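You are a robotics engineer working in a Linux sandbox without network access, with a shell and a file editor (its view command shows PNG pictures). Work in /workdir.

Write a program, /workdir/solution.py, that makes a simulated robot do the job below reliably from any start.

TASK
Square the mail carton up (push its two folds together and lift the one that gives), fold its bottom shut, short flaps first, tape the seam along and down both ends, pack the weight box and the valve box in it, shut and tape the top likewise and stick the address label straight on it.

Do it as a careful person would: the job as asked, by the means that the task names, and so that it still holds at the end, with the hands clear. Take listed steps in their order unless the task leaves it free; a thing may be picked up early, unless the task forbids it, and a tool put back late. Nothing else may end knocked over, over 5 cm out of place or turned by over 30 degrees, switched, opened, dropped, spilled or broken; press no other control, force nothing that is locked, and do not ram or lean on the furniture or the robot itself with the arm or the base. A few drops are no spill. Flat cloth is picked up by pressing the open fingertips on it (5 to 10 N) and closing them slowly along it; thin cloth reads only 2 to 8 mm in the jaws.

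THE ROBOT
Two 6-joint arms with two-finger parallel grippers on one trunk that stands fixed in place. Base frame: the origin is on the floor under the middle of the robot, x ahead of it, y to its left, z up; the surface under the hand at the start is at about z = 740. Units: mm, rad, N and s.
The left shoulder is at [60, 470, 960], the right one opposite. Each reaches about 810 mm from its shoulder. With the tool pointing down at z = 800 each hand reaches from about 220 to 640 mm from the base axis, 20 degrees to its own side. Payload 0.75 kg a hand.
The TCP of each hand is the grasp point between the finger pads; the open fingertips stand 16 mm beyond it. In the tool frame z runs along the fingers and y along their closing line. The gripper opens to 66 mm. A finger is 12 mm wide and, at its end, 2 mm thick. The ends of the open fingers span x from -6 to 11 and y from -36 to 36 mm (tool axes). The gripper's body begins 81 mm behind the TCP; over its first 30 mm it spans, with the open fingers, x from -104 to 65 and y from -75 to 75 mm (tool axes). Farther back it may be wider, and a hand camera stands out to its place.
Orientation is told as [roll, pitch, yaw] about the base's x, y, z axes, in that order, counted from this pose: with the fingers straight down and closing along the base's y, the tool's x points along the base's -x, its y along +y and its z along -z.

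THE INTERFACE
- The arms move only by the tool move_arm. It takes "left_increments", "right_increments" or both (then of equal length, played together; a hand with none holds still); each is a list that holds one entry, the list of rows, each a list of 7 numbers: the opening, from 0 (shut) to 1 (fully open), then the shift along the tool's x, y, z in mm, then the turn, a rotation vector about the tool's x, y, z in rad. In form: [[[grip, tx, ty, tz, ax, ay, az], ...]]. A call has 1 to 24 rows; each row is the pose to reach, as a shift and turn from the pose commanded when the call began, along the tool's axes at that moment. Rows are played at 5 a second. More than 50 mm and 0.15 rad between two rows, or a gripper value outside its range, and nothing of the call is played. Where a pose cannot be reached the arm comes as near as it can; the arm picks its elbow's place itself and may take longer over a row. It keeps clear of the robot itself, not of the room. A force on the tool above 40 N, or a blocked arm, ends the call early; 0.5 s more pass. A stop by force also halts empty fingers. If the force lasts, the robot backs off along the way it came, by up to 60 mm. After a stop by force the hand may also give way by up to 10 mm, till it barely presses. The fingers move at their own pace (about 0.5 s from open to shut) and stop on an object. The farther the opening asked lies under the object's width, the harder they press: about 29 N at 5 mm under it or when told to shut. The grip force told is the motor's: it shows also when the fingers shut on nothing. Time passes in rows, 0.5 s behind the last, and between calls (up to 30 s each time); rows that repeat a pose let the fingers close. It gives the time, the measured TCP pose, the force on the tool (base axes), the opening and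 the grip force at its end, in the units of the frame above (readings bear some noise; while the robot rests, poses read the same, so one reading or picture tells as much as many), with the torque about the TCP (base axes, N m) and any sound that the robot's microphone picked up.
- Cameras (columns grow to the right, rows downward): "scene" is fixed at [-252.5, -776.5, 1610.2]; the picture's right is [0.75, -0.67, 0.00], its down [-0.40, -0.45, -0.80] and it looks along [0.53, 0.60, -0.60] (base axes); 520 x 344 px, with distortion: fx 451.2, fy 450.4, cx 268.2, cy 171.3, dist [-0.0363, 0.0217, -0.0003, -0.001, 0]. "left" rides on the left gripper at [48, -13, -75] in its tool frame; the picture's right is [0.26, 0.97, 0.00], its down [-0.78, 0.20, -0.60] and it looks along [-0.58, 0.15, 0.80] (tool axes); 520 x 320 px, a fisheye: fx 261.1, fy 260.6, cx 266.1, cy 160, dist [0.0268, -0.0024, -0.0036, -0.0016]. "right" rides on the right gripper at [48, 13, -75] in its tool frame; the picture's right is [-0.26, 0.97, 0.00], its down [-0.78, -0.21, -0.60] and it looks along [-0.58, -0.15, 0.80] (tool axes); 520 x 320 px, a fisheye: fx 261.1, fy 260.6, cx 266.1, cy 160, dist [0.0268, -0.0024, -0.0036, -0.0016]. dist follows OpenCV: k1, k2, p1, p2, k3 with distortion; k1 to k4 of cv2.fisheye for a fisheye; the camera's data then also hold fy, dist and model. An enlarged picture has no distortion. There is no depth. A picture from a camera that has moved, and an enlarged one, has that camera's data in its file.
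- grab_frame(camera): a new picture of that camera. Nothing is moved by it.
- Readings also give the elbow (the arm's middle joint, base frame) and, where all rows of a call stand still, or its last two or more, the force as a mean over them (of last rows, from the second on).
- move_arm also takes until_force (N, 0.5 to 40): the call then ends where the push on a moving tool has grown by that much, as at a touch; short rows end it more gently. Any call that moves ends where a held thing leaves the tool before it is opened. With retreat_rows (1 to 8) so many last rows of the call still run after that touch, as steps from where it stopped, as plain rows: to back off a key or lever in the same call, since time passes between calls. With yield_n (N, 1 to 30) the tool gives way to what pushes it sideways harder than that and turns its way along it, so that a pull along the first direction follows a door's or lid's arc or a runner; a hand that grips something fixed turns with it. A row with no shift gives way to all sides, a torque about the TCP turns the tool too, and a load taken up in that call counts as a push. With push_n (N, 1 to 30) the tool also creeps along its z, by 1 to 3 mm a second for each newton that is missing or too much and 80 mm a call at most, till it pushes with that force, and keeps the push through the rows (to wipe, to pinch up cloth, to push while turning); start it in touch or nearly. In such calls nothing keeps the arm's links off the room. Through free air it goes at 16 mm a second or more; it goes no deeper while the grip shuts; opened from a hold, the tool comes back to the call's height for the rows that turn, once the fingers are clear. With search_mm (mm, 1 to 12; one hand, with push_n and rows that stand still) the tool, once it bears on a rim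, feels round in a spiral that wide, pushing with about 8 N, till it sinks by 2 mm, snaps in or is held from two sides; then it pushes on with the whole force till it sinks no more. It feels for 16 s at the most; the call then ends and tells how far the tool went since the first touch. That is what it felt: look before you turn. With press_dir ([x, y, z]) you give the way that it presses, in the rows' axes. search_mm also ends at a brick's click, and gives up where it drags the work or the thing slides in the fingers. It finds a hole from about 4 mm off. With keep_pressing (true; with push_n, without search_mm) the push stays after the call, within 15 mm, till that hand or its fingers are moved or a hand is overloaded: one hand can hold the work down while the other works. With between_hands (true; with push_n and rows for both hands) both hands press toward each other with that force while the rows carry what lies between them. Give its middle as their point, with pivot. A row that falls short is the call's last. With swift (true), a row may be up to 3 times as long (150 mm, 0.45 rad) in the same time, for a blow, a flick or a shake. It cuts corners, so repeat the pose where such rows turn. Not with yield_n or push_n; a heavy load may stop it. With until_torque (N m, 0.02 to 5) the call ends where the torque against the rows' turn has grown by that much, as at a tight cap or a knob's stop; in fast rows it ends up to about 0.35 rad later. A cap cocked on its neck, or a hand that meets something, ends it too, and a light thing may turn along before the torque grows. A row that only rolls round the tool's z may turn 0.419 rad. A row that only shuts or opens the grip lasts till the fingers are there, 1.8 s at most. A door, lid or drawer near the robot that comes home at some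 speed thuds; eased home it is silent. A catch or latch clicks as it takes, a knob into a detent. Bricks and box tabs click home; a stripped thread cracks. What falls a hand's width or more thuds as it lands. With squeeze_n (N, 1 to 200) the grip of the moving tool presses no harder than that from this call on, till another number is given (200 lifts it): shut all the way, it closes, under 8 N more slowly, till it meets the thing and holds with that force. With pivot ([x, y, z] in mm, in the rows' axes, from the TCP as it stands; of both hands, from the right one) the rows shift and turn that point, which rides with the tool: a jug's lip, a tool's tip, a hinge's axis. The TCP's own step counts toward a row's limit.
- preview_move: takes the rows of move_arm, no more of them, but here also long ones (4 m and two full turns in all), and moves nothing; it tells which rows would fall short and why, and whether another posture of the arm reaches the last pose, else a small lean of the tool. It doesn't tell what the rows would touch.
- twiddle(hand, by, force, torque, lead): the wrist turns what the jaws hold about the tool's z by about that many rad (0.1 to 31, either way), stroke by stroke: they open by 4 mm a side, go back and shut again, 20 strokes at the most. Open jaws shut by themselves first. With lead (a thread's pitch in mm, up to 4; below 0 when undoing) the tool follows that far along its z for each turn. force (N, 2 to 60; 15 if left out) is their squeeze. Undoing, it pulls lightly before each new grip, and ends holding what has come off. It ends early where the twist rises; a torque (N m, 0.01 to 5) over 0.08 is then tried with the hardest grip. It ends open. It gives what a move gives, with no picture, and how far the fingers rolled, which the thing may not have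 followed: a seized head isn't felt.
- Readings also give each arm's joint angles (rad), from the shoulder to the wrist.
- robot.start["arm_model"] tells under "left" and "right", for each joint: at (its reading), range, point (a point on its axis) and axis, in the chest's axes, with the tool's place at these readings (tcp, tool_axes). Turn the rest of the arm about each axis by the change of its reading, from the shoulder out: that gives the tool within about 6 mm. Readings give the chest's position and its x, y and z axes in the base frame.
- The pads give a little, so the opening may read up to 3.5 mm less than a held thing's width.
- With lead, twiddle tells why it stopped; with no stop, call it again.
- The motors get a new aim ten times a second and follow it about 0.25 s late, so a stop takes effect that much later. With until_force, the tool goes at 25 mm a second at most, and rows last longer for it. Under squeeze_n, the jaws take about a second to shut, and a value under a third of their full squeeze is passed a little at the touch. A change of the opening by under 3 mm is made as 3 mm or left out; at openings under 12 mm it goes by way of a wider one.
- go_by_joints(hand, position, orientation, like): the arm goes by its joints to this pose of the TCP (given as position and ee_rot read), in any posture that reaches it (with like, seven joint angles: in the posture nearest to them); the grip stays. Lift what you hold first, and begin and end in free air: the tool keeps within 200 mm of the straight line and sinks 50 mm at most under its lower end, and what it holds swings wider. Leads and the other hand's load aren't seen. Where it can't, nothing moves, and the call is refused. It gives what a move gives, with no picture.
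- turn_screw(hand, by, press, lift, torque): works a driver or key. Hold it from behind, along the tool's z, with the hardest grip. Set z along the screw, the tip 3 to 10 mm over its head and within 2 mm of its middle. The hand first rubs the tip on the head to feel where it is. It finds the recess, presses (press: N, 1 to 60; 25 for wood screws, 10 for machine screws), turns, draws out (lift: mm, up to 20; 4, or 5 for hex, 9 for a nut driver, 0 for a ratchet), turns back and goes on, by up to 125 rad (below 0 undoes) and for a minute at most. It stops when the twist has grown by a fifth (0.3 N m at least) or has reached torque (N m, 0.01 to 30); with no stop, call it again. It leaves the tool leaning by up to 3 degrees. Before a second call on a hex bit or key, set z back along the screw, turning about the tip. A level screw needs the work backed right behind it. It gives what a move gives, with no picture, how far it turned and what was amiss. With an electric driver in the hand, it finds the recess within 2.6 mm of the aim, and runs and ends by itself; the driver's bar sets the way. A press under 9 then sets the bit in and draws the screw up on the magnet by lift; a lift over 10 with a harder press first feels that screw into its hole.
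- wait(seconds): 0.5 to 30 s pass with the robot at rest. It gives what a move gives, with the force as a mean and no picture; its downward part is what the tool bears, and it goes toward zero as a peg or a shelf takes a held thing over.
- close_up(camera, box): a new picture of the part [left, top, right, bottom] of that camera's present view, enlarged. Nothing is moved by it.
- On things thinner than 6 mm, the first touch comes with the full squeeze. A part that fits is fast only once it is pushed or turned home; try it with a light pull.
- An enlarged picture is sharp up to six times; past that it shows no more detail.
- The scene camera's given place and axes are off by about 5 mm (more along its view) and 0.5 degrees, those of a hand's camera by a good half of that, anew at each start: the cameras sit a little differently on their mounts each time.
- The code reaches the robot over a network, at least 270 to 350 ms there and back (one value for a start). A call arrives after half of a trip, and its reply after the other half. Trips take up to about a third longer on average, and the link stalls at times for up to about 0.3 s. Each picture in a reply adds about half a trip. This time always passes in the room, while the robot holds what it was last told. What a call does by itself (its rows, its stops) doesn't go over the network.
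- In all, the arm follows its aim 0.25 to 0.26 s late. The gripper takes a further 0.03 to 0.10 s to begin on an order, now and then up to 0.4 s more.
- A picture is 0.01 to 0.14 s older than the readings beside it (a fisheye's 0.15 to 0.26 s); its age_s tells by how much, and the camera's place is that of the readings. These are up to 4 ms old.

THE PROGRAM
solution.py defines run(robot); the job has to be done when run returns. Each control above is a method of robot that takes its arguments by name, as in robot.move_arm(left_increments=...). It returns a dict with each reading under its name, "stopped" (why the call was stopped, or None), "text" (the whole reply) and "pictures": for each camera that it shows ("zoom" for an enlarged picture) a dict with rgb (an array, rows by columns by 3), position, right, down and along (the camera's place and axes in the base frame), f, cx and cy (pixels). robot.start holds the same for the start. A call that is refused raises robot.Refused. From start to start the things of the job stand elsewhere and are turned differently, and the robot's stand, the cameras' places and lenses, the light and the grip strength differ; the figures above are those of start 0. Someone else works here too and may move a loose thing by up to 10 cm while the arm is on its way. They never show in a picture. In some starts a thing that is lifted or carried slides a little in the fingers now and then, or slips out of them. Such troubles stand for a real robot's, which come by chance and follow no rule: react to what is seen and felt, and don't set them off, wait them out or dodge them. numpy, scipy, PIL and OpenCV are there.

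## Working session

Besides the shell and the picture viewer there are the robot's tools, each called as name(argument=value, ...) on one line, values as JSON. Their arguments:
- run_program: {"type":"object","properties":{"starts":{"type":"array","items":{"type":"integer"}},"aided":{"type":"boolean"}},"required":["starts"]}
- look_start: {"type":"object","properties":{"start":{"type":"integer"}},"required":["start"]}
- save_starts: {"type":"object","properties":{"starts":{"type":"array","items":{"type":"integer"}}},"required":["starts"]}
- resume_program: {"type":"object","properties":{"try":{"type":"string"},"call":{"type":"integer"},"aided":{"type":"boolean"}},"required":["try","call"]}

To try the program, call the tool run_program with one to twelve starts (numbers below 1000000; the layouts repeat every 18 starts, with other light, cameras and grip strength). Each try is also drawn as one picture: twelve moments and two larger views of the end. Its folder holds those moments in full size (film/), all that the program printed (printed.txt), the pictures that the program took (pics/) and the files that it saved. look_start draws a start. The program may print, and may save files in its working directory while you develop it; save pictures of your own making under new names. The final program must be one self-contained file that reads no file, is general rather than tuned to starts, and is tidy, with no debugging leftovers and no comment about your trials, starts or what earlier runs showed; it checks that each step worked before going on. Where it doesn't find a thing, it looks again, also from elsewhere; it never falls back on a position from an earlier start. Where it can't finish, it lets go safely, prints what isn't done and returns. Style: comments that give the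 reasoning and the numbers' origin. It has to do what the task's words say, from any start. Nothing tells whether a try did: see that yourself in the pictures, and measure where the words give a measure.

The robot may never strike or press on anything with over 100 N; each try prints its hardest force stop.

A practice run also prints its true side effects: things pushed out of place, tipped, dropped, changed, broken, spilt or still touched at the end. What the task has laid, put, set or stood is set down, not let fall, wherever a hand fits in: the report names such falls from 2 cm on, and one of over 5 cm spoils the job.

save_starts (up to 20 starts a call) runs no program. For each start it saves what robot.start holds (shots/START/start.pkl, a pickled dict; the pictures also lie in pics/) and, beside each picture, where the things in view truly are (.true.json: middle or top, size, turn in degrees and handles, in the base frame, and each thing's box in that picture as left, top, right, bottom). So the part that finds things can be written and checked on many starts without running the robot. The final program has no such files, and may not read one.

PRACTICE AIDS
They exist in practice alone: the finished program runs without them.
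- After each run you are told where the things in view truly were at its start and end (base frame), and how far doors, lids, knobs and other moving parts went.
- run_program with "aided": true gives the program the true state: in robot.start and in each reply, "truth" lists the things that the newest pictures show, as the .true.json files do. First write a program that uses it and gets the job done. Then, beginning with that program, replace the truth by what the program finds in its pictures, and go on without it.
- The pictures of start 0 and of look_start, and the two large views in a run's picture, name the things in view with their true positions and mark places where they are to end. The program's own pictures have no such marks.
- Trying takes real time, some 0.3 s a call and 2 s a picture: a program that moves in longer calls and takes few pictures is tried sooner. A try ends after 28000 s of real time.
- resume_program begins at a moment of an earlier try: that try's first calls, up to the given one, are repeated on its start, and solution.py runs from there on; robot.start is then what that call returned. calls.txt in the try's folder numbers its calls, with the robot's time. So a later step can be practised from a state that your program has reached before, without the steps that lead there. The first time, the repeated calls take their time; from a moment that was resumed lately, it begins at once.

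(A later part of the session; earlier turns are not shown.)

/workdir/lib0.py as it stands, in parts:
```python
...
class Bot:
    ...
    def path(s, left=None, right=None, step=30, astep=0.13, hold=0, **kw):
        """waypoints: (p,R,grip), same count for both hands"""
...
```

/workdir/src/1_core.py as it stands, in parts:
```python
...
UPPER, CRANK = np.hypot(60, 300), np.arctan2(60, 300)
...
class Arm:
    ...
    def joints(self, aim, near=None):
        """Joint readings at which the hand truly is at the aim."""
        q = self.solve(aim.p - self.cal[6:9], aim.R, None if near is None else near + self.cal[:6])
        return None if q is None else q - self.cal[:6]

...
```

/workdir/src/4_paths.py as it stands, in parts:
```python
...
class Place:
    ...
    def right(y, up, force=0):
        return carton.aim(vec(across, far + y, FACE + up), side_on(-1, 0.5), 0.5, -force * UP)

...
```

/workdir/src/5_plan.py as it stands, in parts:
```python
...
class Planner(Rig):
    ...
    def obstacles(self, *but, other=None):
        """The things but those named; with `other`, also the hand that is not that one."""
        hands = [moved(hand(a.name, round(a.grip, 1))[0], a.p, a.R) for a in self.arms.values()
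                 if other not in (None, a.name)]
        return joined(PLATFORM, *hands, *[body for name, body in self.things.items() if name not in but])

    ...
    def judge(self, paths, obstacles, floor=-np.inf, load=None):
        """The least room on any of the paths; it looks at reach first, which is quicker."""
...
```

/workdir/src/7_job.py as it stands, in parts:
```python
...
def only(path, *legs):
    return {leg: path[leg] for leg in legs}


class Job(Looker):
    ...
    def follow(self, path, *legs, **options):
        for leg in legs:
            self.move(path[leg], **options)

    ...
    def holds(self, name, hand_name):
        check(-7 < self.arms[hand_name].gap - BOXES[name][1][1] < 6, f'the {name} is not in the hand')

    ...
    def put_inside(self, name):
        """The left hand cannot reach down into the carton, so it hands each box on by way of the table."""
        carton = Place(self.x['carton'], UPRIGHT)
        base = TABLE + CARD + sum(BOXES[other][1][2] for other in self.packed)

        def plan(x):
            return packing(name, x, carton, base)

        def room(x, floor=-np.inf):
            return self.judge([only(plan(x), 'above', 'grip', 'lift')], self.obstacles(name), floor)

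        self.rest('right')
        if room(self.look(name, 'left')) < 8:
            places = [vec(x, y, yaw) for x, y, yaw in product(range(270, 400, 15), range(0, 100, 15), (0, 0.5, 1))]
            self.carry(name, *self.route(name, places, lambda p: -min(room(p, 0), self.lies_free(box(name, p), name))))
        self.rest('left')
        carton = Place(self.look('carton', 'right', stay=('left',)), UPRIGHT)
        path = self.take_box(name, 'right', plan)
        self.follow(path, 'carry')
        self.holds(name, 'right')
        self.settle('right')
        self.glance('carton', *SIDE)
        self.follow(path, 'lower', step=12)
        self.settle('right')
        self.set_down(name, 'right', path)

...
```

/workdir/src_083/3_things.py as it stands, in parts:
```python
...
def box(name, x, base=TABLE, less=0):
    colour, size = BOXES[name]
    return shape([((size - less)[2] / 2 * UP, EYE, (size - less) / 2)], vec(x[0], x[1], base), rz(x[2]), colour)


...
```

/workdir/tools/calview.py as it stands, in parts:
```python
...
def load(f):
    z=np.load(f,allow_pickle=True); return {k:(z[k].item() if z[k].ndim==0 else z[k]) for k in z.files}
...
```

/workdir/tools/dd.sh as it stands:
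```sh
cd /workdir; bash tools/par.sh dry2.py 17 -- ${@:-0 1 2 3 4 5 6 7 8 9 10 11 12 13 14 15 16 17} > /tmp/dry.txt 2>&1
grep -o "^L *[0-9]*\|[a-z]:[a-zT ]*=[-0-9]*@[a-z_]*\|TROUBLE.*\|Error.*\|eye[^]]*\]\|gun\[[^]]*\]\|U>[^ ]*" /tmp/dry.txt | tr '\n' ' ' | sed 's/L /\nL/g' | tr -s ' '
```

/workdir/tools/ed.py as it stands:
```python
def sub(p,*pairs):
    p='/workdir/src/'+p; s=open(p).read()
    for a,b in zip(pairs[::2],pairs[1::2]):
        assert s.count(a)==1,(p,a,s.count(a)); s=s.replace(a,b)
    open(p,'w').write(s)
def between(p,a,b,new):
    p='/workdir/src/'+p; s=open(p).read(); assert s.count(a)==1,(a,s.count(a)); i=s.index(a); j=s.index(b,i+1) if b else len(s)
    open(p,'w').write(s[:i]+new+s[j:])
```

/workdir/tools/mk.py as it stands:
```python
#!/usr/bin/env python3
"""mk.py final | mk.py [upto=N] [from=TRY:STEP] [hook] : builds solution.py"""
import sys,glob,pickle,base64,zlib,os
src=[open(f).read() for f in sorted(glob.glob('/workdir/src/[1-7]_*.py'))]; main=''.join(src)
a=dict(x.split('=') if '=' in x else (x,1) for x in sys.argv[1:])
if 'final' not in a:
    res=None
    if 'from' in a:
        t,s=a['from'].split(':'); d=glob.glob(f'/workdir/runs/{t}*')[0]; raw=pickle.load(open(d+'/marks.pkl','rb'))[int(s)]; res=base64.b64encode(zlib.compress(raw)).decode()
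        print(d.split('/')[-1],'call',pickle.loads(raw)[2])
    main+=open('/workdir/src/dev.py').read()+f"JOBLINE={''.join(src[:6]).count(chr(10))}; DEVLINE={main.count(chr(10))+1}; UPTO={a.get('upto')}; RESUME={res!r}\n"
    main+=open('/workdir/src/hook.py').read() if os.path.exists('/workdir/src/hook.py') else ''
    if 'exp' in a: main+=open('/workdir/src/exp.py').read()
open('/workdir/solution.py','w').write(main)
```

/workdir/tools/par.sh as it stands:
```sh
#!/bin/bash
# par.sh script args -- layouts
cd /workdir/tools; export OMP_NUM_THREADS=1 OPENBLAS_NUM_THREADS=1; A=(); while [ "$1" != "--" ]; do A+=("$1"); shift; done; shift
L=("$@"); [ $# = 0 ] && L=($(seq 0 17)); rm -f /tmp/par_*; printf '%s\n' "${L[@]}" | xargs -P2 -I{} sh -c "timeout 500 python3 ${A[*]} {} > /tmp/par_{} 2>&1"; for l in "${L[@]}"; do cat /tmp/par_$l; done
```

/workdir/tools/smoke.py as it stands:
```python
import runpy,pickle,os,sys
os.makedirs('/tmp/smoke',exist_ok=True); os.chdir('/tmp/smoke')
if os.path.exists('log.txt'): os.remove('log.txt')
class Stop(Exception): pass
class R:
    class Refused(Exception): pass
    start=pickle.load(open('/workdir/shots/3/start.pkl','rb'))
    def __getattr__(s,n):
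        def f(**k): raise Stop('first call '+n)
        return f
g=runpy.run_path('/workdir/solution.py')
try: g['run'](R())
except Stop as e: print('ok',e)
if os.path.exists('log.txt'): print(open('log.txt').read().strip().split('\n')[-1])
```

```bash
cd /workdir; python3 - <<'E'
import sys; sys.path.insert(0,'tools')
from ed import *
sub('7_job.py',
"""            return self.judge([only(plan(x), 'above', 'grip', 'lift')], self.obstacles(name), floor)
""",
"""            # With its elbow bent by less than 0.7, the arm may be too weak to lift the weight box.
            q = self.right.joints(plan(x)['grip']['right'][0])
            value = -99 if q is None else 60 * (q[2] - CRANK - 0.75)
            return min(value, self.judge([only(plan(x), 'above', 'grip', 'lift')], self.obstacles(name), floor))
""",
"""        self.follow(path, 'carry')
        self.holds(name, 'right')""",
"""        self.follow(path, 'carry', step=12)
        self.holds(name, 'right')""")
E
grep -n "TROUBLE\|heard: thud" runs/086_start54/log.txt | cut -c1-220 | head; sed -n '/^28[0-9] /,/^29[5] /p' runs/086_start54/log.txt | cut -c1-200 | head -30; cat runs/086_start54/truth.json | python3 -c "
import json,sys
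t=json.load(sys.stdin); print(str(t)[:1500])"
```

```text
46:@ TROUBLE something moved during the survey ['begin:549', 'survey:-127', 'calibrate:-122', 'check:-1528'] 
324:289 682 seal:456/tape:436 r[542 -439 1124] e[0 0 0] F[-3 -1 -3] g0.0 heard: thud STOPPED stopped in row 20 (right hand): the held thing left the tool; the commanded pose is now th
325:@ TROUBLE an arm was stopped on its way ['seal:456', 'tape:436', 'approach:-194', 'travel:-203', 'swing:-1247', 'play:-1298', 'go_on:-1292'] 
364:@ TROUBLE the tape gun is not to be seen ['seal:455', 'take_gun:363', 'close_in:45', 'glance:-39', 'check:-1528'] 
379:@ TROUBLE the tape gun is not to be seen ['seal:449', 'bring:223', 'handle:202', 'take_gun:363', 'find_gun:351', 'look:-51', 'check:-1528'] 
394:@ TROUBLE the tape gun is not to be seen ['seal:449', 'bring:223', 'handle:202', 'take_gun:363', 'find_gun:351', 'look:-51', 'check:-1528'] 
409:@ TROUBLE the tape gun is not to be seen ['seal:449', 'bring:223', 'handle:202', 'take_gun:363', 'find_gun:351', 'look:-51', 'check:-1528'] 
280 656 take_gun:363/close_in:47 r[383 -533 805] e[0 1 -1] F[0 0 3] g61.0
281 656 grab:right take_gun:363/close_in:48
282 656 clos:scene take_gun:363/close_in:48
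@ look tape gun [415 -501 24] err [-3.9 -2.7 -0.4] n185 w0.00 s0.2 |
283 658 take_gun:364/follow:31 r[383 -533 805] e[0 1 -1] F[-7 2 1] g61.0
284 660 take_gun:364/follow:31 r[388 -533 772] e[4 0 1] F[3 -1 4] g61.0
285 664 seal:455/take_gun:366 r[386 -532 770] e[3 1 -1] F[0 0 1] g21.9
286 669 take_gun:371/follow:31 r[384 -532 918] e[0 2 -3] F[6 -3 -6] g21.9
287 671 seal:455/take_gun:372 r[383 -531 918] e[-1 3 -3] F[8 -4 -6] g21.9
288 677 seal:456/tape:436 r[488 -475 1132] e[-1 0 -5] F[-8 2 -9] g21.9
289 682 seal:456/tape:436 r[542 -439 1124] e[0 0 0] F[-3 -1 -3] g0.0 heard: thud STOPPED stopped in row 20 (right hand): the held thing left the tool; the commanded pose is now th
@ TROUBLE an arm was stopped on its way ['seal:456', 'tape:436', 'approach:-194', 'travel:-203', 'swing:-1247', 'play:-1298', 'go_on:-1292'] 
290 683 recover:609/back_out:578 r[539 -441 1131] e[1 0 -2] F[0 0 -5] g0.0
291 685 recover:609/back_out:578 l[380 -139 985] e[0 0 -9] F[5 -9 -1] g65.8
292 689 recover:616/rest:39 l[331 419 1046] e[3 1 -3] F[7 -2 2] g65.8
293 692 recover:616/rest:39 r[326 -558 1048] e[0 1 -2] F[7 -2 3] g66.0
294 697 seal:449/bring:217 l[241 -82 981] e[-2 -3 -4] F[-3 14 -4] g65.8
295 700 seal:449/bring:217 r[310 -330 1040] e[1 0 0] F[0 -1 2] g66.0
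{'mail carton': {'name': 'mail carton', 'centre': [344.0, -216.0, 876.0], 'size': [240.0, 101.0, 4.0], 'yaw': -70.0, 'tilt': 90, 'foot_top_z': [826.0, 927.0]}, 'weight box': {'name': 'weight box', 'centre': [368.0, 235.0, 758.0], 'size': [120.0, 55.0, 36.0], 'yaw': -180.0, 'tilt': 0, 'foot_top_z': [740.0, 776.0]}, 'mail carton inside': {'name': 'mail carton inside', 'top': [426.0, -186.0, 921.0], 'size': [228.0, 158.0], 'yaw': -70.0}, 'valve box': {'name': 'valve box', 'centre': [367.0, 451.0, 760.0], 'size': [110.0, 52.0, 40.0], 'yaw': -89.0, 'tilt': 0, 'foot_top_z': [740.0, 780.0]}, 'address label': {'name': 'address label', 'centre': [548.0, 103.0, 815.0], 'size': [76.0, 114.0, 0.0], 'yaw': -57.0, 'tilt': 0, 'foot_top_z': [814.0, 816.0]}, 'mail carton back wall': {'name': 'mail carton back wall', 'centre': [506.0, -153.0, 876.0], 'moves': 'turns', 'axis': [0.0, 0.0, 1.0], 'pivot': [546.0, -266.0, 876.0], 'now': 89.0, 'shut_open': [90.0, 0.0]}, 'mail carton back bottom flap': {'name': 'mail carton back bottom flap', 'centre': [474.0, -165.0, 953.0], 'handles': [[461.0, -211.0, 973.0]], 'moves': 'turns', 'axis': [0.34, -0.94, 0.0], 'pivot': [506.0, -153.0, 927.0], 'now': 53.5, 'shut_open': [90.0, 0.0]}, 'mail carton front bottom flap': {'name': 'mail carton front bottom flap', 'centre': [377.0, -204.0, 953.0], 'handles': [[390.0, -157.0, 973.0]], 'moves': 'turns', 'axis': [-0.34, 0.94, 0.0], 'pivot': [344.0, -216.0, 927.0], 'now': 53.6, 'shut_open': [90.0, 0.0]}, 'mail carto
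```

```bash
cd /workdir; python3 tools/mk.py && python3 tools/smoke.py | tail -3; bash tools/dd.sh | sed 's/eye[^]]*\] //g' | cut -c1-220; grep -o "^L *[0-9]*\|[wv]\[[^]]*\] g[^ ]* b[-0-9]* u[0-9]* r[-0-9]*" /tmp/dry.txt | tr '\n' ' ' | sed 's/L /\nL/g' | tr -s ' ' | cut -c1-260
```

```text
Trouble: first call move_arm.
Trouble: first call move_arm.
===== END

L0 gun[-100 -40] gun[-20 -60] U>420,-193,28 gun[0 0] 
L1 gun[0 0] r:slack=4@tape U>420,-193,28 gun[0 0] r:slack=5@tape 
L2 r:slack=5@close_in gun[0 0] U>410,-193,28 gun[0 0] 
L3 r:slack=4@close_in gun[0 0] r:slack=6@tape U>420,-193,28 gun[0 0] r:slack=6@tape 
L4 gun[-20 -19] gun[ 0 -79] U>400,-200,25 gun[0 0] 
L5 gun[ 0 -20] r:slack=4@tape U>400,-207,25 gun[0 0] 
L6 gun[0 0] U>420,-193,28 gun[0 0] 
L7 r:slack=2@handle gun[ 0 -20] r:slack=4@tape U>420,-193,28 gun[0 0] 
L8 gun[0 0] r:slack=5@tape U>420,-193,28 gun[0 0] 
L9 l:slack=4@close_in l:plat=-2@lay_out gun[0 0] U>380,-214,22 gun[0 0] 
L10 gun[0 0] U>410,-193,28 gun[0 0] 
L11 gun[0 0] U>420,-193,28 gun[0 0] 
L12 gun[-20 -40] r:slack=5@tape U>420,-186,28 gun[0 0] r:slack=5@tape 
L13 l:label=4@take_box l:plat=-4@take_box gun[20 -80] gun[ 20 -100] r:slack=6@tape U>400,-207,25 gun[ 20 -160] gun[20 -60] U>370,-179,16 gun[ 20 -180] gun[0 0] 
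L14 gun[60 -40] gun[-60 -159] r:slack=5@tape U>410,-200,28 gun[0 20] 
L15 gun[ 0 -139] gun[ 0 -79] U>400,-207,25 gun[ 0 -20] 
L16 gun[20 -20] r:slack=5@tape U>420,-193,28 gun[40 20] gun[0 0] 
L17 gun[-20 -40] U>420,-193,28 gun[0 0] 

L0 w[285 0 0] g0,0.15,0,0 b0 u10 r12 v[285 0 0] g0,0.15,0,0 b0 u10 r12 
L1 w[285 0 0] g0,0.15,0,0 b0 u10 r12 v[285 0 0] g0,0.15,0,0 b0 u10 r12 
L2 w[365 260 0] g0,0.15,0,0 b0 u10 r7 w[285 0 0] g0,0.15,0,0 b0 u10 r12 v[285 0 0] g0,0.15,0,0 b0 u10 r12 
L3 w[365 260 0] g45,0.4,3.1,0 b0 u10 r12 w[285 0 0] g0,0.15,0,0 b0 u10 r12 v[285 0 0] g0,0.15,0,0 b0 u10 r12 
L4 w[345 30 57] g0,0.15,0,0 b0 u10 r12 v[345 30 57] g0,0.15,0,0 b0 u10 r12 
L5 w[285 0 57] g0,0.15,0,0 b0 u10 r12 v[285 0 57] g0,0.15,0,0 b0 u10 r12 
L6 v[300 355 0] g45,0.15,0,0 b50 u10 r12 w[285 0 0] g0,0.15,0,0 b0 u10 r12 v[285 0 0] g0,0.15,0,0 b0 u10 r12 
L7 w[285 0 0] g0,0.15,0,0 b0 u10 r12 v[285 0 0] g0,0.15,0,0 b0 u10 r12 
L8 w[315 15 57] g0,0.15,0,0 b0 u10 r12 v[300 15 57] g0,0.15,0,0 b0 u10 r12 
L9 w[285 0 0] g0,0.15,0,0 b0 u55 r12 v[285 0 0] g0,0.15,0,0 b0 u10 r12 
L10 v[300 355 0] g30,0.15,3.1,0 b0 u10 r11 w[365 220 0] g0,0.15,0,-0.25 b0 u10 r12 w[285 0 0] g0,0.15,0,0 b0 u10 r12 v[285 0 0] g0,0.15,0,0 b0 u10 r12 
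L11 w[365 281 90] g-15,0.15,0,0 b0 u10 r12 w[285 0 0] g0,0.15,0,0 b0 u10 r12 v[285 0 0] g0,0.15,0,0 b0 u10 r12 
L12 w[315 0 0] g0,0.15,0,0 b0 u10 r12 v[315 15 28] g0,0.15,0,0 b0 u10 r12 
L13 w[365 544 0] g-45,0.15,0,0 b0 u10 r4 v[300 364 0] g0,0.15,0,0.45 b-40 u10 r-4 w[285 0 0] g0,0.15,0,0 b100 u55 r12 v[285 0 0] g0,0.15,0,0 b0 u10 r12 
L14 w[285 0 0] g0,0.15,0,0 b0 u10 r12 v[285 0 0] g0,0.15,0,0 b0 u10 r12 
L15 w[300 15 57] g0,0.15,0,0 b0 u10 r12 v[300 0 57] g0,0.15,0,0 b0 u10 r12 
L16 w[360 15 28] g0,0.15,0,0 b0 u10 r12 v[345 15 28] g0,0.15,0,0 b0 u10 r12 
L17 v[365 355 90] g15,0.4,3.1,0 b0 u10 r11 w[365 220 0] g0,0.15,0,0.25 b0 u10 r11 w[285 0 0] g0,0.15,0,0 b0 u10 r12 v[285 0 0] g0,0.15,0,0 b0 u10 r12 
```

run_program(starts=[40,61,64,65,66,68,69,70,71,72,73,85], aided=true)

```text
start 40: the program ran to its end; ended at 1586 s after 687 calls; force stops 0; side effects: none; picture: runs/088_start40/film.png
truly, at the start (base frame, mm): mail carton middle [490.0, -65.0, 742.0], turned -90.0 degrees; weight box middle [406.0, 116.0, 758.0], turned 19.0 degrees; mail carton inside top [445.0, -65.0, 828.0], turned -90.0 degrees; valve box middle [373.0, 236.0, 760.0], turned -99.0 degrees; address label middle [615.0, 180.0, 815.0], turned -90.0 degrees; mail carton back bottom flap middle [396.0, -235.0, 752.0], turned to 0.0 degrees (shut 90.0, open 0.0); mail carton front bottom flap middle [396.0, -65.0, 742.0], turned to 0.0 degrees (shut 90.0, open 0.0); mail carton left bottom flap middle [400.0, -30.0, 749.0], turned to 0.0 degrees (shut 90.0, open 0.0); mail carton back wall middle [490.0, -235.0, 752.0], turned to 178.0 degrees (shut 90.0, open 0.0); mail carton left wall middle [490.0, -30.0, 749.0], turned to 2.0 degrees (shut 90.0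, open 0.0); mail carton back top flap middle [584.0, -235.0, 752.0], turned to 0.0 degrees (shut 90.0, open 0.0); mail carton front top flap middle [584.0, -65.0, 742.0], turned to 0.0 degrees (shut 90.0, open 0.0); mail carton left top flap middle [580.0, -30.0, 749.0], turned to 0.0 degrees (shut 90.0, open 0.0); label feeder middle [641.0, 180.0, 777.0], turned -90.0 degrees
truly, at the end (base frame, mm): mail carton middle [485.0, -159.0, 792.0], turned -63.0 degrees; address label middle [444.0, -177.0, 845.0], turned -152.0 degrees; red tape gun middle [478.0, -510.0, 769.0], turned 11.0 degrees; mail carton right top flap middle [443.0, -269.0, 837.0], turned to 93.2 degrees (shut 90.0, open 0.0); mail carton right wall middle [463.0, -307.0, 792.0], turned to 89.6 degrees (shut 90.0, open 0.0); mail carton back top flap middle [369.0, -218.0, 843.0], turned to 90.4 degrees (shut 90.0, open 0.0); mail carton back wall middle [330.0, -238.0, 792.0], turned to 90.4 degrees (shut 90.0, open 0.0); mail carton front top flap middle [446.0, -178.0, 843.0], turned to 90.4 degrees (shut 90.0, open 0.0)
truly, parts that move: mail carton back bottom flap turns from 90 (shut) to 0 (open) degrees: 0 at the start, 0 to 90.5 on the way, 90 at the end; mail carton front bottom flap turns from 90 (shut) to 0 (open) degrees: 0 at the start, 0 to 90.5 on the way, 90 at the end; mail carton left bottom flap turns from 90 (shut) to 0 (open) degrees: 0 at the start, 0 to 147.5 on the way, 89.7 at the end; mail carton back wall turns from 90 (shut) to 0 (open) degrees: 178 at the start, 46.3 to 178 on the way, 90.4 at the end; mail carton left wall turns from 90 (shut) to 0 (open) degrees: 2 at the start, 2 to 133.7 on the way, 89.6 at the end; mail carton back top flap turns from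 90 (shut) to 0 (open) degrees: 0 at the start, -44 to 90.5 on the way, 90.4 at the end; mail carton front top flap turns from 90 (shut) to 0 (open) degrees: 0 at the start, -44 to 90.5 on the way, 90.4 at the end; mail carton left top flap turns from 90 (shut) to 0 (open) degrees: 0 at the start, 0 to 147.1 on the way, 92.3 at the end
Trouble: the tape did not take all along.

start 61: the program ran to its end; ended at 1168 s after 521 calls; force stops 0; side effects: none; picture: runs/088_start61/film.png
truly, at the start (base frame, mm): mail carton middle [413.0, -110.0, 742.0], turned -93.0 degrees; weight box middle [408.0, 106.0, 758.0], turned 16.0 degrees; mail carton inside top [369.0, -108.0, 828.0], turned -93.0 degrees; valve box middle [266.0, 86.0, 760.0], turned -86.0 degrees; address label middle [528.0, 152.0, 815.0], turned -94.0 degrees; mail carton back wall middle [405.0, -280.0, 752.0], turned to 178.0 degrees (shut 90.0, open 0.0); mail carton back bottom flap middle [311.0, -275.0, 752.0], turned to 0.0 degrees (shut 90.0, open 0.0); mail carton front bottom flap middle [320.0, -105.0, 742.0], turned to 0.0 degrees (shut 90.0, open 0.0); mail carton left bottom flap middle [325.0, -70.0, 749.0], turned to 0.0 degrees (shut 90.0, open 0.0); mail carton left wall middle [415.0, -75.0, 749.0], turned to 2.0 degrees (shut 90.0, open 0.0); label feeder middle [554.0, 150.0, 777.0], turned -94.0 degrees; mail carton back top flap middle [499.0, -284.0, 752.0], turned to 0.0 degrees (shut 90.0, open 0.0); mail carton front top flap middle [507.0, -115.0, 742.0], turned to 0.0 degrees (shut 90.0, open 0.0); mail carton left top flap middle [505.0, -79.0, 749.0], turned to 0.0 degrees (shut 90.0, open 0.0); red tape gun middle [419.0, -546.0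, 769.0], turned 23.0 degrees; leaflet middle [764.0, -230.0, 873.0], turned -104.0 degrees
truly, at the end (base frame, mm): mail carton middle [540.0, -311.0, 792.0], turned -67.0 degrees; weight box middle [453.0, -345.0, 762.0], turned 23.0 degrees; valve box middle [454.0, -347.0, 800.0], turned 23.0 degrees; address label middle [528.0, 152.0, 815.0], turned -94.0 degrees; mail carton back top flap middle [364.0, -384.0, 883.0], turned to -22.9 degrees (shut 90.0, open 0.0); mail carton right top flap middle [507.0, -456.0, 882.0], turned to 0.0 degrees (shut 90.0, open 0.0); red tape gun middle [428.0, -563.0, 769.0], turned 22.0 degrees; mail carton back wall middle [380.0, -378.0, 792.0], turned to 89.9 degrees (shut 90.0, open 0.0); mail carton right wall middle [507.0, -456.0, 792.0], turned to 90.1 degrees (shut 90.0, open 0.0); mail carton right bottom flap middle [490.0, -416.0, 746.0], turned to 90.4 degrees (shut 90.0, open 0.0); mail carton left top flap middle [413.0, -233.0, 882.0], turned to 1.1 degrees (shut 90.0, open 0.0); mail carton front top flap middle [554.0, -304.0, 883.0], turned to -21.1 degrees (shut 90.0, open 0.0); mail carton front bottom flap middle [500.0, -327.0, 742.0], turned to 90.3 degrees (shut 90.0, open 0.0); mail carton left wall middle [412.0, -232.0, 792.0], turned to 90.1 degrees (shut 90.0, open 0.0); mail carton left bottom flap middle [429.0, -272.0, 746.0], turned to 90.3 degrees (shut 90.0, open 0.0); label feeder middle [554.0, 150.0, 777.0], turned -94.0 degrees
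truly, parts that move: mail carton back wall turns from 90 (shut) to 0 (open) degrees: 178 at the start, 46.4 to 178 on the way, 89.9 at the end; mail carton back bottom flap turns from 90 (shut) to 0 (open) degrees: 0 at the start, 0 to 90.5 on the way, 90.3 at the end; mail carton front bottom flap turns from 90 (shut) to 0 (open) degrees: 0 at the start, 0 to 90.5 on the way, 90.3 at the end; mail carton left bottom flap turns from 90 (shut) to 0 (open) degrees: 0 at the start, 0 to 147 on the way, 90.3 at the end; mail carton left wall turns from 90 (shut) to 0 (open) degrees: 2 at the start, 2 to 133.6 on the way, 90.1 at the end; mail carton back top flap turns from 90 (shut) to 0 (open) degrees: 0 at the start, -43.9 to 0.4 on the way, -22.9 at the end; mail carton front top flap turns from 90 (shut) to 0 (open) degrees: 0 at the start, -40.9 to 2.4 on the way, -21.1 at the end; mail carton left top flap turns from 90 (shut) to 0 (open) degrees: 0 at the start, 0 to 1.1 on the way, 1.1 at the end
Trouble: the carton has moved.
Trouble: a place is out of reach.
Trouble: a place is out of reach.
Trouble: a place is out of reach.
Trouble: a place is out of reach.
Trouble: a place is out of reach.

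start 64: the program ran to its end; ended at 1586 s after 693 calls; force stops 0; side effects: none; picture: runs/088_start64/film.png
truly, at the start (base frame, mm): weight box middle [363.0, 66.0, 758.0], turned 84.0 degrees; mail carton inside top [392.0, -174.0, 828.0], turned -112.0 degrees; valve box middle [259.0, -11.0, 760.0], turned -98.0 degrees; address label middle [487.0, 86.0, 815.0], turned -77.0 degrees; mail carton back top flap middle [455.0, -384.0, 752.0], turned to 0.0 degrees (shut 90.0, open 0.0); mail carton back wall middle [369.0, -348.0, 752.0], turned to 178.0 degrees (shut 90.0, open 0.0); mail carton right top flap middle [438.0, -414.0, 745.0], turned to -0.0 degrees (shut 90.0, open 0.0); mail carton right wall middle [355.0, -380.0, 745.0], turned to 2.0 degrees (shut 90.0, open 0.0); mail carton front top flap middle [520.0, -226.0, 742.0], turned to 0.0 degrees (shut 90.0, open 0.0); mail carton back bottom flap middle [282.0, -312.0, 752.0], turned to 0.0 degrees (shut 90.0, open 0.0); mail carton left top flap middle [530.0, -193.0, 749.0], turned to 0.0 degrees (shut 90.0, open 0.0); mail carton left wall middle [447.0, -158.0, 749.0], turned to 2.0 degrees (shut 90.0, open 0.0); mail carton right bottom flap middle [272.0, -346.0, 745.0], turned to -0.0 degrees (shut 90.0, open 0.0); leaflet middle [744.0, -341.0, 873.0], turned -92.0 degrees; mail carton front bottom flap middle [347.0, -155.0, 742.0], turned to 0.0 degrees (shut 90.0, open 0.0); red tape gun middle [418.0, -604.0, 769.0], turned 23.0 degrees
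truly, at the end (base frame, mm): mail carton middle [495.0, -160.0, 792.0], turned -63.0 degrees; address label middle [378.0, -219.0, 845.0], turned -155.0 degrees; red tape gun middle [427.0, -602.0, 769.0], turned 22.0 degrees; mail carton right top flap middle [454.0, -271.0, 837.0], turned to 93.1 degrees (shut 90.0, open 0.0); mail carton right wall middle [475.0, -309.0, 792.0], turned to 89.1 degrees (shut 90.0, open 0.0); mail carton back top flap middle [381.0, -222.0, 843.0], turned to 90.3 degrees (shut 90.0, open 0.0); mail carton back wall middle [342.0, -242.0, 792.0], turned to 90.9 degrees (shut 90.0, open 0.0); mail carton front top flap middle [457.0, -180.0, 843.0], turned to 90.3 degrees (shut 90.0, open 0.0)
truly, parts that move: mail carton back top flap turns from 90 (shut) to 0 (open) degrees: 0 at the start, -42.8 to 90.4 on the way, 90.3 at the end; mail carton back wall turns from 90 (shut) to 0 (open) degrees: 178 at the start, 45.4 to 178 on the way, 90.9 at the end; mail carton right top flap turns from 90 (shut) to 0 (open) degrees: -0 at the start, -0 to 152.8 on the way, 93.1 at the end; mail carton right wall turns from 90 (shut) to 0 (open) degrees: 2 at the start, 2 to 134.6 on the way, 89.1 at the end; mail carton front top flap turns from 90 (shut) to 0 (open) degrees: 0 at the start, -40.6 to 90.4 on the way, 90.3 at the end; mail carton back bottom flap turns from 90 (shut) to 0 (open) degrees: 0 at the start, 0 to 90.4 on the way, 90 at the end; mail carton left top flap turns from 90 (shut) to 0 (open) degrees: 0 at the start, 0 to 147.1 on the way, 91.1 at the end; mail carton left wall turns from 90 (shut) to 0 (open) degrees: 2 at the start, 2 to 134.6 on the way, 89.1 at the end
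Trouble: the carton did not slide along.
Trouble: the weight box has moved.
Trouble: the weight box has moved.

start 65: the program ran to its end; ended at 1518 s after 669 calls; force stops 0; side effects: none; picture: runs/088_start65/film.png
truly, at the start (base frame, mm): mail carton middle [374.0, -161.0, 742.0], turned -71.0 degrees; weight box middle [400.0, 108.0, 758.0], turned -105.0 degrees; mail carton inside top [332.0, -176.0, 828.0], turned -71.0 degrees; valve box middle [284.0, 93.0, 760.0], turned -54.0 degrees; address label middle [502.0, 153.0, 815.0], turned -82.0 degrees; mail carton back wall middle [430.0, -321.0, 752.0], turned to 178.0 degrees (shut 90.0, open 0.0); mail carton back bottom flap middle [342.0, -352.0, 752.0], turned to 0.0 degrees (shut 90.0, open 0.0); mail carton back top flap middle [519.0, -290.0, 752.0], turned to 0.0 degrees (shut 90.0, open 0.0); mail carton left wall middle [362.0, -128.0, 749.0], turned to 2.0 degrees (shut 90.0, open 0.0); mail carton front bottom flap middle [285.0, -192.0, 742.0], turned to 0.0 degrees (shut 90.0, open 0.0); mail carton front top flap middle [462.0, -130.0, 742.0], turned to 0.0 degrees (shut 90.0, open 0.0); mail carton left bottom flap middle [277.0, -158.0, 749.0], turned to 0.0 degrees (shut 90.0, open 0.0); mail carton left top flap middle [447.0, -98.0, 749.0], turned to 0.0 degrees (shut 90.0, open 0.0); red tape gun middle [444.0, -579.0, 769.0], turned 13.0 degrees; leaflet middle [710.0, -152.0, 873.0], turned -79.0 degrees; label feeder middle [528.0, 157.0, 777.0], turned -82.0 degrees
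truly, at the end (base frame, mm): mail carton middle [499.0, -160.0, 792.0], turned -63.0 degrees; address label middle [382.0, -219.0, 845.0], turned -154.0 degrees; red tape gun middle [451.0, -581.0, 769.0], turned 11.0 degrees; mail carton right top flap middle [458.0, -272.0, 837.0], turned to 93.0 degrees (shut 90.0, open 0.0); mail carton right wall middle [478.0, -310.0, 792.0], turned to 88.7 degrees (shut 90.0, open 0.0); mail carton back top flap middle [385.0, -223.0, 843.0], turned to 90.3 degrees (shut 90.0, open 0.0); mail carton back wall middle [346.0, -242.0, 792.0], turned to 91.3 degrees (shut 90.0, open 0.0); label feeder middle [528.0, 157.0, 777.0], turned -82.0 degrees
truly, parts that move: mail carton back wall turns from 90 (shut) to 0 (open) degrees: 178 at the start, 45.7 to 178 on the way, 91.3 at the end; mail carton back bottom flap turns from 90 (shut) to 0 (open) degrees: 0 at the start, -0.1 to 90.4 on the way, 90 at the end; mail carton back top flap turns from 90 (shut) to 0 (open) degrees: 0 at the start, -43.4 to 90.4 on the way, 90.3 at the end; mail carton left wall turns from 90 (shut) to 0 (open) degrees: 2 at the start, 2 to 134.3 on the way, 88.7 at the end; mail carton front bottom flap turns from 90 (shut) to 0 (open) degrees: 0 at the start, -0.1 to 90.5 on the way, 90 at the end; mail carton front top flap turns from 90 (shut) to 0 (open) degrees: 0 at the start, -41.7 to 90.4 on the way, 90.3 at the end; mail carton left bottom flap turns from 90 (shut) to 0 (open) degrees: 0 at the start, 0 to 147.5 on the way, 89.7 at the end; mail carton left top flap turns from 90 (shut) to 0 (open) degrees: 0 at the start, 0 to 146.7 on the way, 90.7 at the end
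Trouble: the valve box has moved.

start 66: the program ran to its end; ended at 1414 s after 625 calls; force stops 0; side effects: none; picture: runs/088_start66/film.png
truly, at the start (base frame, mm): mail carton middle [464.0, -117.0, 742.0], turned -92.0 degrees; weight box middle [445.0, 105.0, 758.0], turned -110.0 degrees; mail carton inside top [419.0, -115.0, 828.0], turned -92.0 degrees; valve box middle [322.0, 81.0, 760.0], turned -76.0 degrees; address label middle [576.0, 209.0, 815.0], turned -75.0 degrees; mail carton left bottom flap middle [375.0, -79.0, 749.0], turned to 0.0 degrees (shut 90.0, open 0.0); mail carton front bottom flap middle [370.0, -114.0, 742.0], turned to 0.0 degrees (shut 90.0, open 0.0); label feeder middle [602.0, 215.0, 777.0], turned -75.0 degrees; mail carton left wall middle [465.0, -81.0, 749.0], turned to 2.0 degrees (shut 90.0, open 0.0); mail carton back bottom flap middle [365.0, -283.0, 752.0], turned to 0.0 degrees (shut 90.0, open 0.0); mail carton back wall middle [458.0, -286.0, 752.0], turned to 178.0 degrees (shut 90.0, open 0.0); mail carton left top flap middle [555.0, -84.0, 749.0], turned to 0.0 degrees (shut 90.0, open 0.0); mail carton front top flap middle [557.0, -119.0, 742.0], turned to 0.0 degrees (shut 90.0, open 0.0); mail carton back top flap middle [552.0, -289.0, 752.0], turned to 0.0 degrees (shut 90.0, open 0.0)
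truly, at the end (base frame, mm): mail carton middle [493.0, -157.0, 792.0], turned -62.0 degrees; address label middle [375.0, -219.0, 845.0], turned -152.0 degrees; red tape gun middle [464.0, -528.0, 769.0], turned 20.0 degrees; mail carton right top flap middle [454.0, -268.0, 837.0], turned to 93.2 degrees (shut 90.0, open 0.0); mail carton right wall middle [475.0, -306.0, 792.0], turned to 89.2 degrees (shut 90.0, open 0.0); mail carton back top flap middle [379.0, -220.0, 843.0], turned to 90.3 degrees (shut 90.0, open 0.0); mail carton back wall middle [341.0, -241.0, 792.0], turned to 90.8 degrees (shut 90.0, open 0.0); label feeder middle [602.0, 215.0, 777.0], turned -75.0 degrees
truly, parts that move: mail carton left bottom flap turns from 90 (shut) to 0 (open) degrees: 0 at the start, 0 to 147.4 on the way, 89.7 at the end; mail carton front bottom flap turns from 90 (shut) to 0 (open) degrees: 0 at the start, 0 to 90.4 on the way, 90 at the end; mail carton left wall turns from 90 (shut) to 0 (open) degrees: 2 at the start, 2 to 133.1 on the way, 89.2 at the end; mail carton back bottom flap turns from 90 (shut) to 0 (open) degrees: 0 at the start, 0 to 90.4 on the way, 90 at the end; mail carton back wall turns from 90 (shut) to 0 (open) degrees: 178 at the start, 46.9 to 178 on the way, 90.8 at the end; mail carton left top flap turns from 90 (shut) to 0 (open) degrees: 0 at the start, 0 to 147.4 on the way, 91.1 at the end; mail carton front top flap turns from 90 (shut) to 0 (open) degrees: 0 at the start, -41.8 to 90.4 on the way, 90.3 at the end; mail carton back top flap turns from 90 (shut) to 0 (open) degrees: 0 at the start, -44.1 to 90.4 on the way, 90.3 at the end
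Trouble: the weight box has moved.

start 68: the program ran to its end; ended at 1598 s after 683 calls; force stops 0; side effects: none; picture: runs/088_start68/film.png
truly, at the start (base frame, mm): weight box middle [413.0, 220.0, 758.0], turned -70.0 degrees; mail carton inside top [429.0, -77.0, 828.0], turned -88.0 degrees; valve box middle [265.0, 31.0, 760.0], turned -89.0 degrees; address label middle [541.0, 166.0, 815.0], turned -106.0 degrees; mail carton front bottom flap middle [380.0, -79.0, 742.0], turned to 0.0 degrees (shut 90.0, open 0.0); mail carton back bottom flap middle [387.0, -248.0, 752.0], turned to 0.0 degrees (shut 90.0, open 0.0); mail carton left bottom flap middle [382.0, -43.0, 749.0], turned to 0.0 degrees (shut 90.0, open 0.0); mail carton back wall middle [481.0, -245.0, 752.0], turned to 178.0 degrees (shut 90.0, open 0.0); mail carton left wall middle [472.0, -40.0, 749.0], turned to 2.0 degrees (shut 90.0, open 0.0); mail carton right bottom flap middle [393.0, -283.0, 745.0], turned to -0.0 degrees (shut 90.0, open 0.0); mail carton right wall middle [482.0, -280.0, 745.0], turned to 2.0 degrees (shut 90.0, open 0.0); mail carton front top flap middle [568.0, -71.0, 742.0], turned to 0.0 degrees (shut 90.0, open 0.0); mail carton left top flap middle [562.0, -36.0, 749.0], turned to 0.0 degrees (shut 90.0, open 0.0); mail carton back top flap middle [575.0, -241.0, 752.0], turned to 0.0 degrees (shut 90.0, open 0.0); mail carton right top flap middle [572.0, -276.0, 745.0], turned to -0.0 degrees (shut 90.0, open 0.0); red tape gun middle [481.0, -446.0, 769.0], turned -8.0 degrees
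truly, at the end (base frame, mm): mail carton middle [495.0, -155.0, 792.0], turned -63.0 degrees; address label middle [457.0, -178.0, 845.0], turned -152.0 degrees; red tape gun middle [483.0, -427.0, 769.0], turned -9.0 degrees; mail carton right top flap middle [454.0, -267.0, 837.0], turned to 93.3 degrees (shut 90.0, open 0.0); mail carton right wall middle [475.0, -305.0, 792.0], turned to 88.5 degrees (shut 90.0, open 0.0); mail carton back top flap middle [381.0, -218.0, 843.0], turned to 90.3 degrees (shut 90.0, open 0.0); mail carton back wall middle [342.0, -238.0, 792.0], turned to 91.5 degrees (shut 90.0, open 0.0); label feeder middle [566.0, 159.0, 777.0], turned -106.0 degrees
truly, parts that move: mail carton front bottom flap turns from 90 (shut) to 0 (open) degrees: 0 at the start, 0 to 90.4 on the way, 90.1 at the end; mail carton back bottom flap turns from 90 (shut) to 0 (open) degrees: 0 at the start, -0.1 to 90.4 on the way, 90 at the end; mail carton left bottom flap turns from 90 (shut) to 0 (open) degrees: 0 at the start, 0 to 147.7 on the way, 89.7 at the end; mail carton back wall turns from 90 (shut) to 0 (open) degrees: 178 at the start, 47.3 to 178 on the way, 91.5 at the end; mail carton left wall turns from 90 (shut) to 0 (open) degrees: 2 at the start, 2 to 132.7 on the way, 88.5 at the end; mail carton right bottom flap turns from 90 (shut) to 0 (open) degrees: -0 at the start, -0 to 153.1 on the way, 89.8 at the end; mail carton right wall turns from 90 (shut) to 0 (open) degrees: 2 at the start, 2 to 132.7 on the way, 88.5 at the end; mail carton front top flap turns from 90 (shut) to 0 (open) degrees: 0 at the start, -44.3 to 90.4 on the way, 90.3 at the end
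Trouble: an arm was stopped on its way.

start 69: the program ran to its end; ended at 1665 s after 705 calls; force stops 0; side effects: none; picture: runs/088_start69/film.png
truly, at the start (base frame, mm): mail carton middle [440.0, -15.0, 742.0], turned -90.0 degrees; weight box middle [448.0, 301.0, 758.0], turned 141.0 degrees; mail carton inside top [395.0, -15.0, 828.0], turned -90.0 degrees; valve box middle [328.0, 313.0, 760.0], turned 105.0 degrees; address label middle [565.0, 230.0, 815.0], turned -90.0 degrees; mail carton front bottom flap middle [346.0, -15.0, 742.0], turned to 0.0 degrees (shut 90.0, open 0.0); mail carton left bottom flap middle [350.0, 20.0, 749.0], turned to 0.0 degrees (shut 90.0, open 0.0); mail carton back bottom flap middle [346.0, -185.0, 752.0], turned to 0.0 degrees (shut 90.0, open 0.0); label feeder middle [591.0, 230.0, 777.0], turned -90.0 degrees; mail carton left wall middle [440.0, 20.0, 749.0], turned to 2.0 degrees (shut 90.0, open 0.0); mail carton back wall middle [440.0, -185.0, 752.0], turned to 178.0 degrees (shut 90.0, open 0.0); mail carton left top flap middle [530.0, 20.0, 749.0], turned to 0.0 degrees (shut 90.0, open 0.0); mail carton front top flap middle [534.0, -15.0, 742.0], turned to 0.0 degrees (shut 90.0, open 0.0); mail carton back top flap middle [534.0, -185.0, 752.0], turned to 0.0 degrees (shut 90.0, open 0.0)
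truly, at the end (base frame, mm): mail carton middle [495.0, -153.0, 792.0], turned -62.0 degrees; address label middle [456.0, -171.0, 845.0], turned -152.0 degrees; red tape gun middle [419.0, -475.0, 769.0], turned 9.0 degrees; mail carton right top flap middle [455.0, -263.0, 837.0], turned to 93.3 degrees (shut 90.0, open 0.0); mail carton right wall middle [475.0, -301.0, 792.0], turned to 89.9 degrees (shut 90.0, open 0.0); mail carton back top flap middle [380.0, -214.0, 843.0], turned to 90.4 degrees (shut 90.0, open 0.0); mail carton back wall middle [341.0, -234.0, 792.0], turned to 90.1 degrees (shut 90.0, open 0.0); label feeder middle [591.0, 230.0, 777.0], turned -90.0 degrees
truly, parts that move: mail carton front bottom flap turns from 90 (shut) to 0 (open) degrees: 0 at the start, 0 to 90.6 on the way, 90 at the end; mail carton left bottom flap turns from 90 (shut) to 0 (open) degrees: 0 at the start, 0 to 146.6 on the way, 89.7 at the end; mail carton back bottom flap turns from 90 (shut) to 0 (open) degrees: 0 at the start, 0 to 90.6 on the way, 90 at the end; mail carton left wall turns from 90 (shut) to 0 (open) degrees: 2 at the start, 2 to 132.9 on the way, 89.9 at the end; mail carton back wall turns from 90 (shut) to 0 (open) degrees: 178 at the start, 47.1 to 178 on the way, 90.1 at the end; mail carton left top flap turns from 90 (shut) to 0 (open) degrees: 0 at the start, 0 to 147.5 on the way, 92.8 at the end; mail carton front top flap turns from 90 (shut) to 0 (open) degrees: 0 at the start, -43.4 to 90.5 on the way, 90.4 at the end; mail carton back top flap turns from 90 (shut) to 0 (open) degrees: 0 at the start, -45.2 to 90.5 on the way, 90.4 at the end
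Trouble: an arm was stopped on its way.

start 70: the program ran to its end; ended at 1914 s after 845 calls; force stops 0; side effects: none; picture: runs/088_start70/film.png
truly, at the start (base frame, mm): mail carton middle [447.0, -146.0, 742.0], turned -59.0 degrees; weight box middle [490.0, 116.0, 758.0], turned 75.0 degrees; mail carton inside top [409.0, -169.0, 828.0], turned -59.0 degrees; valve box middle [373.0, 102.0, 760.0], turned -76.0 degrees; address label middle [654.0, 144.0, 815.0], turned -92.0 degrees; mail carton front bottom flap middle [367.0, -194.0, 742.0], turned to 0.0 degrees (shut 90.0, open 0.0); mail carton left bottom flap middle [352.0, -162.0, 749.0], turned to 0.0 degrees (shut 90.0, open 0.0); mail carton back bottom flap middle [454.0, -340.0, 752.0], turned to 0.0 degrees (shut 90.0, open 0.0); mail carton left wall middle [429.0, -116.0, 749.0], turned to 2.0 degrees (shut 90.0, open 0.0); mail carton back wall middle [535.0, -292.0, 752.0], turned to 178.0 degrees (shut 90.0, open 0.0); mail carton left top flap middle [506.0, -70.0, 749.0], turned to 0.0 degrees (shut 90.0, open 0.0); mail carton front top flap middle [528.0, -98.0, 742.0], turned to 0.0 degrees (shut 90.0, open 0.0); mail carton back top flap middle [615.0, -243.0, 752.0], turned to 0.0 degrees (shut 90.0, open 0.0); label feeder middle [680.0, 143.0, 777.0], turned -92.0 degrees; red tape gun middle [570.0, -545.0, 769.0], turned -13.0 degrees
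truly, at the end (base frame, mm): mail carton middle [497.0, -152.0, 792.0], turned -63.0 degrees; address label middle [380.0, -208.0, 845.0], turned -153.0 degrees; mail carton right top flap middle [456.0, -261.0, 837.0], turned to 93.1 degrees (shut 90.0, open 0.0); red tape gun middle [569.0, -549.0, 769.0], turned -17.0 degrees; mail carton right wall middle [475.0, -300.0, 792.0], turned to 90.3 degrees (shut 90.0, open 0.0); mail carton back top flap middle [380.0, -211.0, 843.0], turned to 90.4 degrees (shut 90.0, open 0.0); mail carton back wall middle [342.0, -230.0, 792.0], turned to 89.7 degrees (shut 90.0, open 0.0)
truly, parts that move: mail carton front bottom flap turns from 90 (shut) to 0 (open) degrees: 0 at the start, 0 to 90.5 on the way, 90 at the end; mail carton left bottom flap turns from 90 (shut) to 0 (open) degrees: 0 at the start, 0 to 147.4 on the way, 89.7 at the end; mail carton back bottom flap turns from 90 (shut) to 0 (open) degrees: 0 at the start, 0 to 90.5 on the way, 90 at the end; mail carton left wall turns from 90 (shut) to 0 (open) degrees: 2 at the start, 2 to 134.2 on the way, 90.3 at the end; mail carton back wall turns from 90 (shut) to 0 (open) degrees: 178 at the start, 45.8 to 178 on the way, 89.7 at the end; mail carton left top flap turns from 90 (shut) to 0 (open) degrees: 0 at the start, 0 to 147.5 on the way, 92.2 at the end; mail carton front top flap turns from 90 (shut) to 0 (open) degrees: 0 at the start, -43.1 to 90.5 on the way, 90.4 at the end; mail carton back top flap turns from 90 (shut) to 0 (open) degrees: 0 at the start, -40.8 to 90.5 on the way, 90.4 at the end
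Trouble: the tape did not take all along.
Trouble: the tape did not take all along.
Trouble: the weight box has moved.

start 71: the program ran to its end; ended at 1485 s after 610 calls; force stops 0; side effects: none; picture: runs/088_start71/film.png
truly, at the start (base frame, mm): mail carton middle [381.0, -145.0, 742.0], turned -53.0 degrees; weight box middle [376.0, 64.0, 758.0], turned 58.0 degrees; mail carton inside top [346.0, -172.0, 828.0], turned -53.0 degrees; valve box middle [257.0, 77.0, 760.0], turned 102.0 degrees; address label middle [541.0, 78.0, 815.0], turned -89.0 degrees; mail carton left bottom flap middle [288.0, -170.0, 749.0], turned to 0.0 degrees (shut 90.0, open 0.0); mail carton left wall middle [360.0, -117.0, 749.0], turned to 2.0 degrees (shut 90.0, open 0.0); mail carton front bottom flap middle [306.0, -201.0, 742.0], turned to 0.0 degrees (shut 90.0, open 0.0); mail carton left top flap middle [433.0, -63.0, 749.0], turned to 0.0 degrees (shut 90.0, open 0.0); label feeder middle [567.0, 79.0, 777.0], turned -89.0 degrees; mail carton front top flap middle [457.0, -89.0, 742.0], turned to 0.0 degrees (shut 90.0, open 0.0); mail carton back bottom flap middle [407.0, -337.0, 752.0], turned to 0.0 degrees (shut 90.0, open 0.0); mail carton back wall middle [483.0, -281.0, 752.0], turned to 178.0 degrees (shut 90.0, open 0.0); mail carton back top flap middle [558.0, -225.0, 752.0], turned to 0.0 degrees (shut 90.0, open 0.0)
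truly, at the end (base frame, mm): mail carton middle [492.0, -156.0, 792.0], turned -62.0 degrees; address label middle [376.0, -217.0, 845.0], turned -154.0 degrees; red tape gun middle [484.0, -543.0, 769.0], turned 38.0 degrees; mail carton right top flap middle [452.0, -269.0, 837.0], turned to 92.9 degrees (shut 90.0, open 0.0); mail carton right wall middle [473.0, -306.0, 792.0], turned to 88.7 degrees (shut 90.0, open 0.0); mail carton back top flap middle [379.0, -221.0, 843.0], turned to 90.3 degrees (shut 90.0, open 0.0); mail carton back wall middle [340.0, -241.0, 792.0], turned to 91.3 degrees (shut 90.0, open 0.0)
truly, parts that move: mail carton left bottom flap turns from 90 (shut) to 0 (open) degrees: 0 at the start, 0 to 147 on the way, 89.7 at the end; mail carton left wall turns from 90 (shut) to 0 (open) degrees: 2 at the start, 2 to 134.6 on the way, 88.7 at the end; mail carton front bottom flap turns from 90 (shut) to 0 (open) degrees: 0 at the start, 0 to 90.5 on the way, 90.1 at the end; mail carton left top flap turns from 90 (shut) to 0 (open) degrees: 0 at the start, 0 to 147.3 on the way, 90.5 at the end; mail carton front top flap turns from 90 (shut) to 0 (open) degrees: 0 at the start, -40.1 to 90.4 on the way, 90.3 at the end; mail carton back bottom flap turns from 90 (shut) to 0 (open) degrees: 0 at the start, 0 to 90.4 on the way, 90 at the end; mail carton back wall turns from 90 (shut) to 0 (open) degrees: 178 at the start, 45.4 to 178 on the way, 91.3 at the end; mail carton back top flap turns from 90 (shut) to 0 (open) degrees: 0 at the start, -43.1 to 90.4 on the way, 90.3 at the end

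start 72: the program ran to its end; ended at 1506 s after 627 calls; force stops 0; side effects: none; picture: runs/088_start72/film.png
truly, at the start (base frame, mm): mail carton middle [361.0, -46.0, 742.0], turned -85.0 degrees; weight box middle [398.0, 185.0, 758.0], turned 102.0 degrees; mail carton inside top [316.0, -50.0, 828.0], turned -85.0 degrees; valve box middle [276.0, 158.0, 760.0], turned -118.0 degrees; address label middle [548.0, 103.0, 815.0], turned -57.0 degrees; mail carton back wall middle [374.0, -216.0, 752.0], turned to 178.0 degrees (shut 90.0, open 0.0); mail carton back bottom flap middle [280.0, -223.0, 752.0], turned to 0.0 degrees (shut 90.0, open 0.0); mail carton front bottom flap middle [267.0, -54.0, 742.0], turned to 0.0 degrees (shut 90.0, open 0.0); mail carton left wall middle [358.0, -11.0, 749.0], turned to 2.0 degrees (shut 90.0, open 0.0); mail carton left bottom flap middle [268.0, -19.0, 749.0], turned to 0.0 degrees (shut 90.0, open 0.0); mail carton back top flap middle [468.0, -208.0, 752.0], turned to 0.0 degrees (shut 90.0, open 0.0); mail carton front top flap middle [454.0, -39.0, 742.0], turned to 0.0 degrees (shut 90.0, open 0.0); mail carton left top flap middle [447.0, -4.0, 749.0], turned to 0.0 degrees (shut 90.0, open 0.0); label feeder middle [570.0, 117.0, 777.0], turned -57.0 degrees
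truly, at the end (base frame, mm): mail carton middle [479.0, -168.0, 792.0], turned -66.0 degrees; address label middle [362.0, -218.0, 845.0], turned -156.0 degrees; red tape gun middle [492.0, -492.0, 769.0], turned 23.0 degrees; mail carton right top flap middle [432.0, -275.0, 837.0], turned to 93.4 degrees (shut 90.0, open 0.0); mail carton right wall middle [449.0, -314.0, 792.0], turned to 90.6 degrees (shut 90.0, open 0.0); mail carton back top flap middle [359.0, -220.0, 843.0], turned to 90.4 degrees (shut 90.0, open 0.0); mail carton back wall middle [320.0, -238.0, 792.0], turned to 89.4 degrees (shut 90.0, open 0.0); mail carton front top flap middle [440.0, -186.0, 843.0], turned to 90.4 degrees (shut 90.0, open 0.0)
truly, parts that move: mail carton back wall turns from 90 (shut) to 0 (open) degrees: 178 at the start, 45.6 to 178 on the way, 89.4 at the end; mail carton back bottom flap turns from 90 (shut) to 0 (open) degrees: 0 at the start, 0 to 90.5 on the way, 90 at the end; mail carton front bottom flap turns from 90 (shut) to 0 (open) degrees: 0 at the start, 0 to 90.6 on the way, 90 at the end; mail carton left wall turns from 90 (shut) to 0 (open) degrees: 2 at the start, 2 to 134.4 on the way, 90.6 at the end; mail carton left bottom flap turns from 90 (shut) to 0 (open) degrees: 0 at the start, 0 to 146.8 on the way, 89.7 at the end; mail carton back top flap turns from 90 (shut) to 0 (open) degrees: 0 at the start, -43.3 to 90.5 on the way, 90.4 at the end; mail carton front top flap turns from 90 (shut) to 0 (open) degrees: 0 at the start, -43.3 to 90.5 on the way, 90.4 at the end; mail carton left top flap turns from 90 (shut) to 0 (open) degrees: 0 at the start, 0 to 146.9 on the way, 91.9 at the end
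Trouble: the weight box is not to be seen.
Trouble: the weight box is not to be seen.

start 73: the program ran to its end; ended at 1440 s after 614 calls; force stops 0; side effects: none; picture: runs/088_start73/film.png
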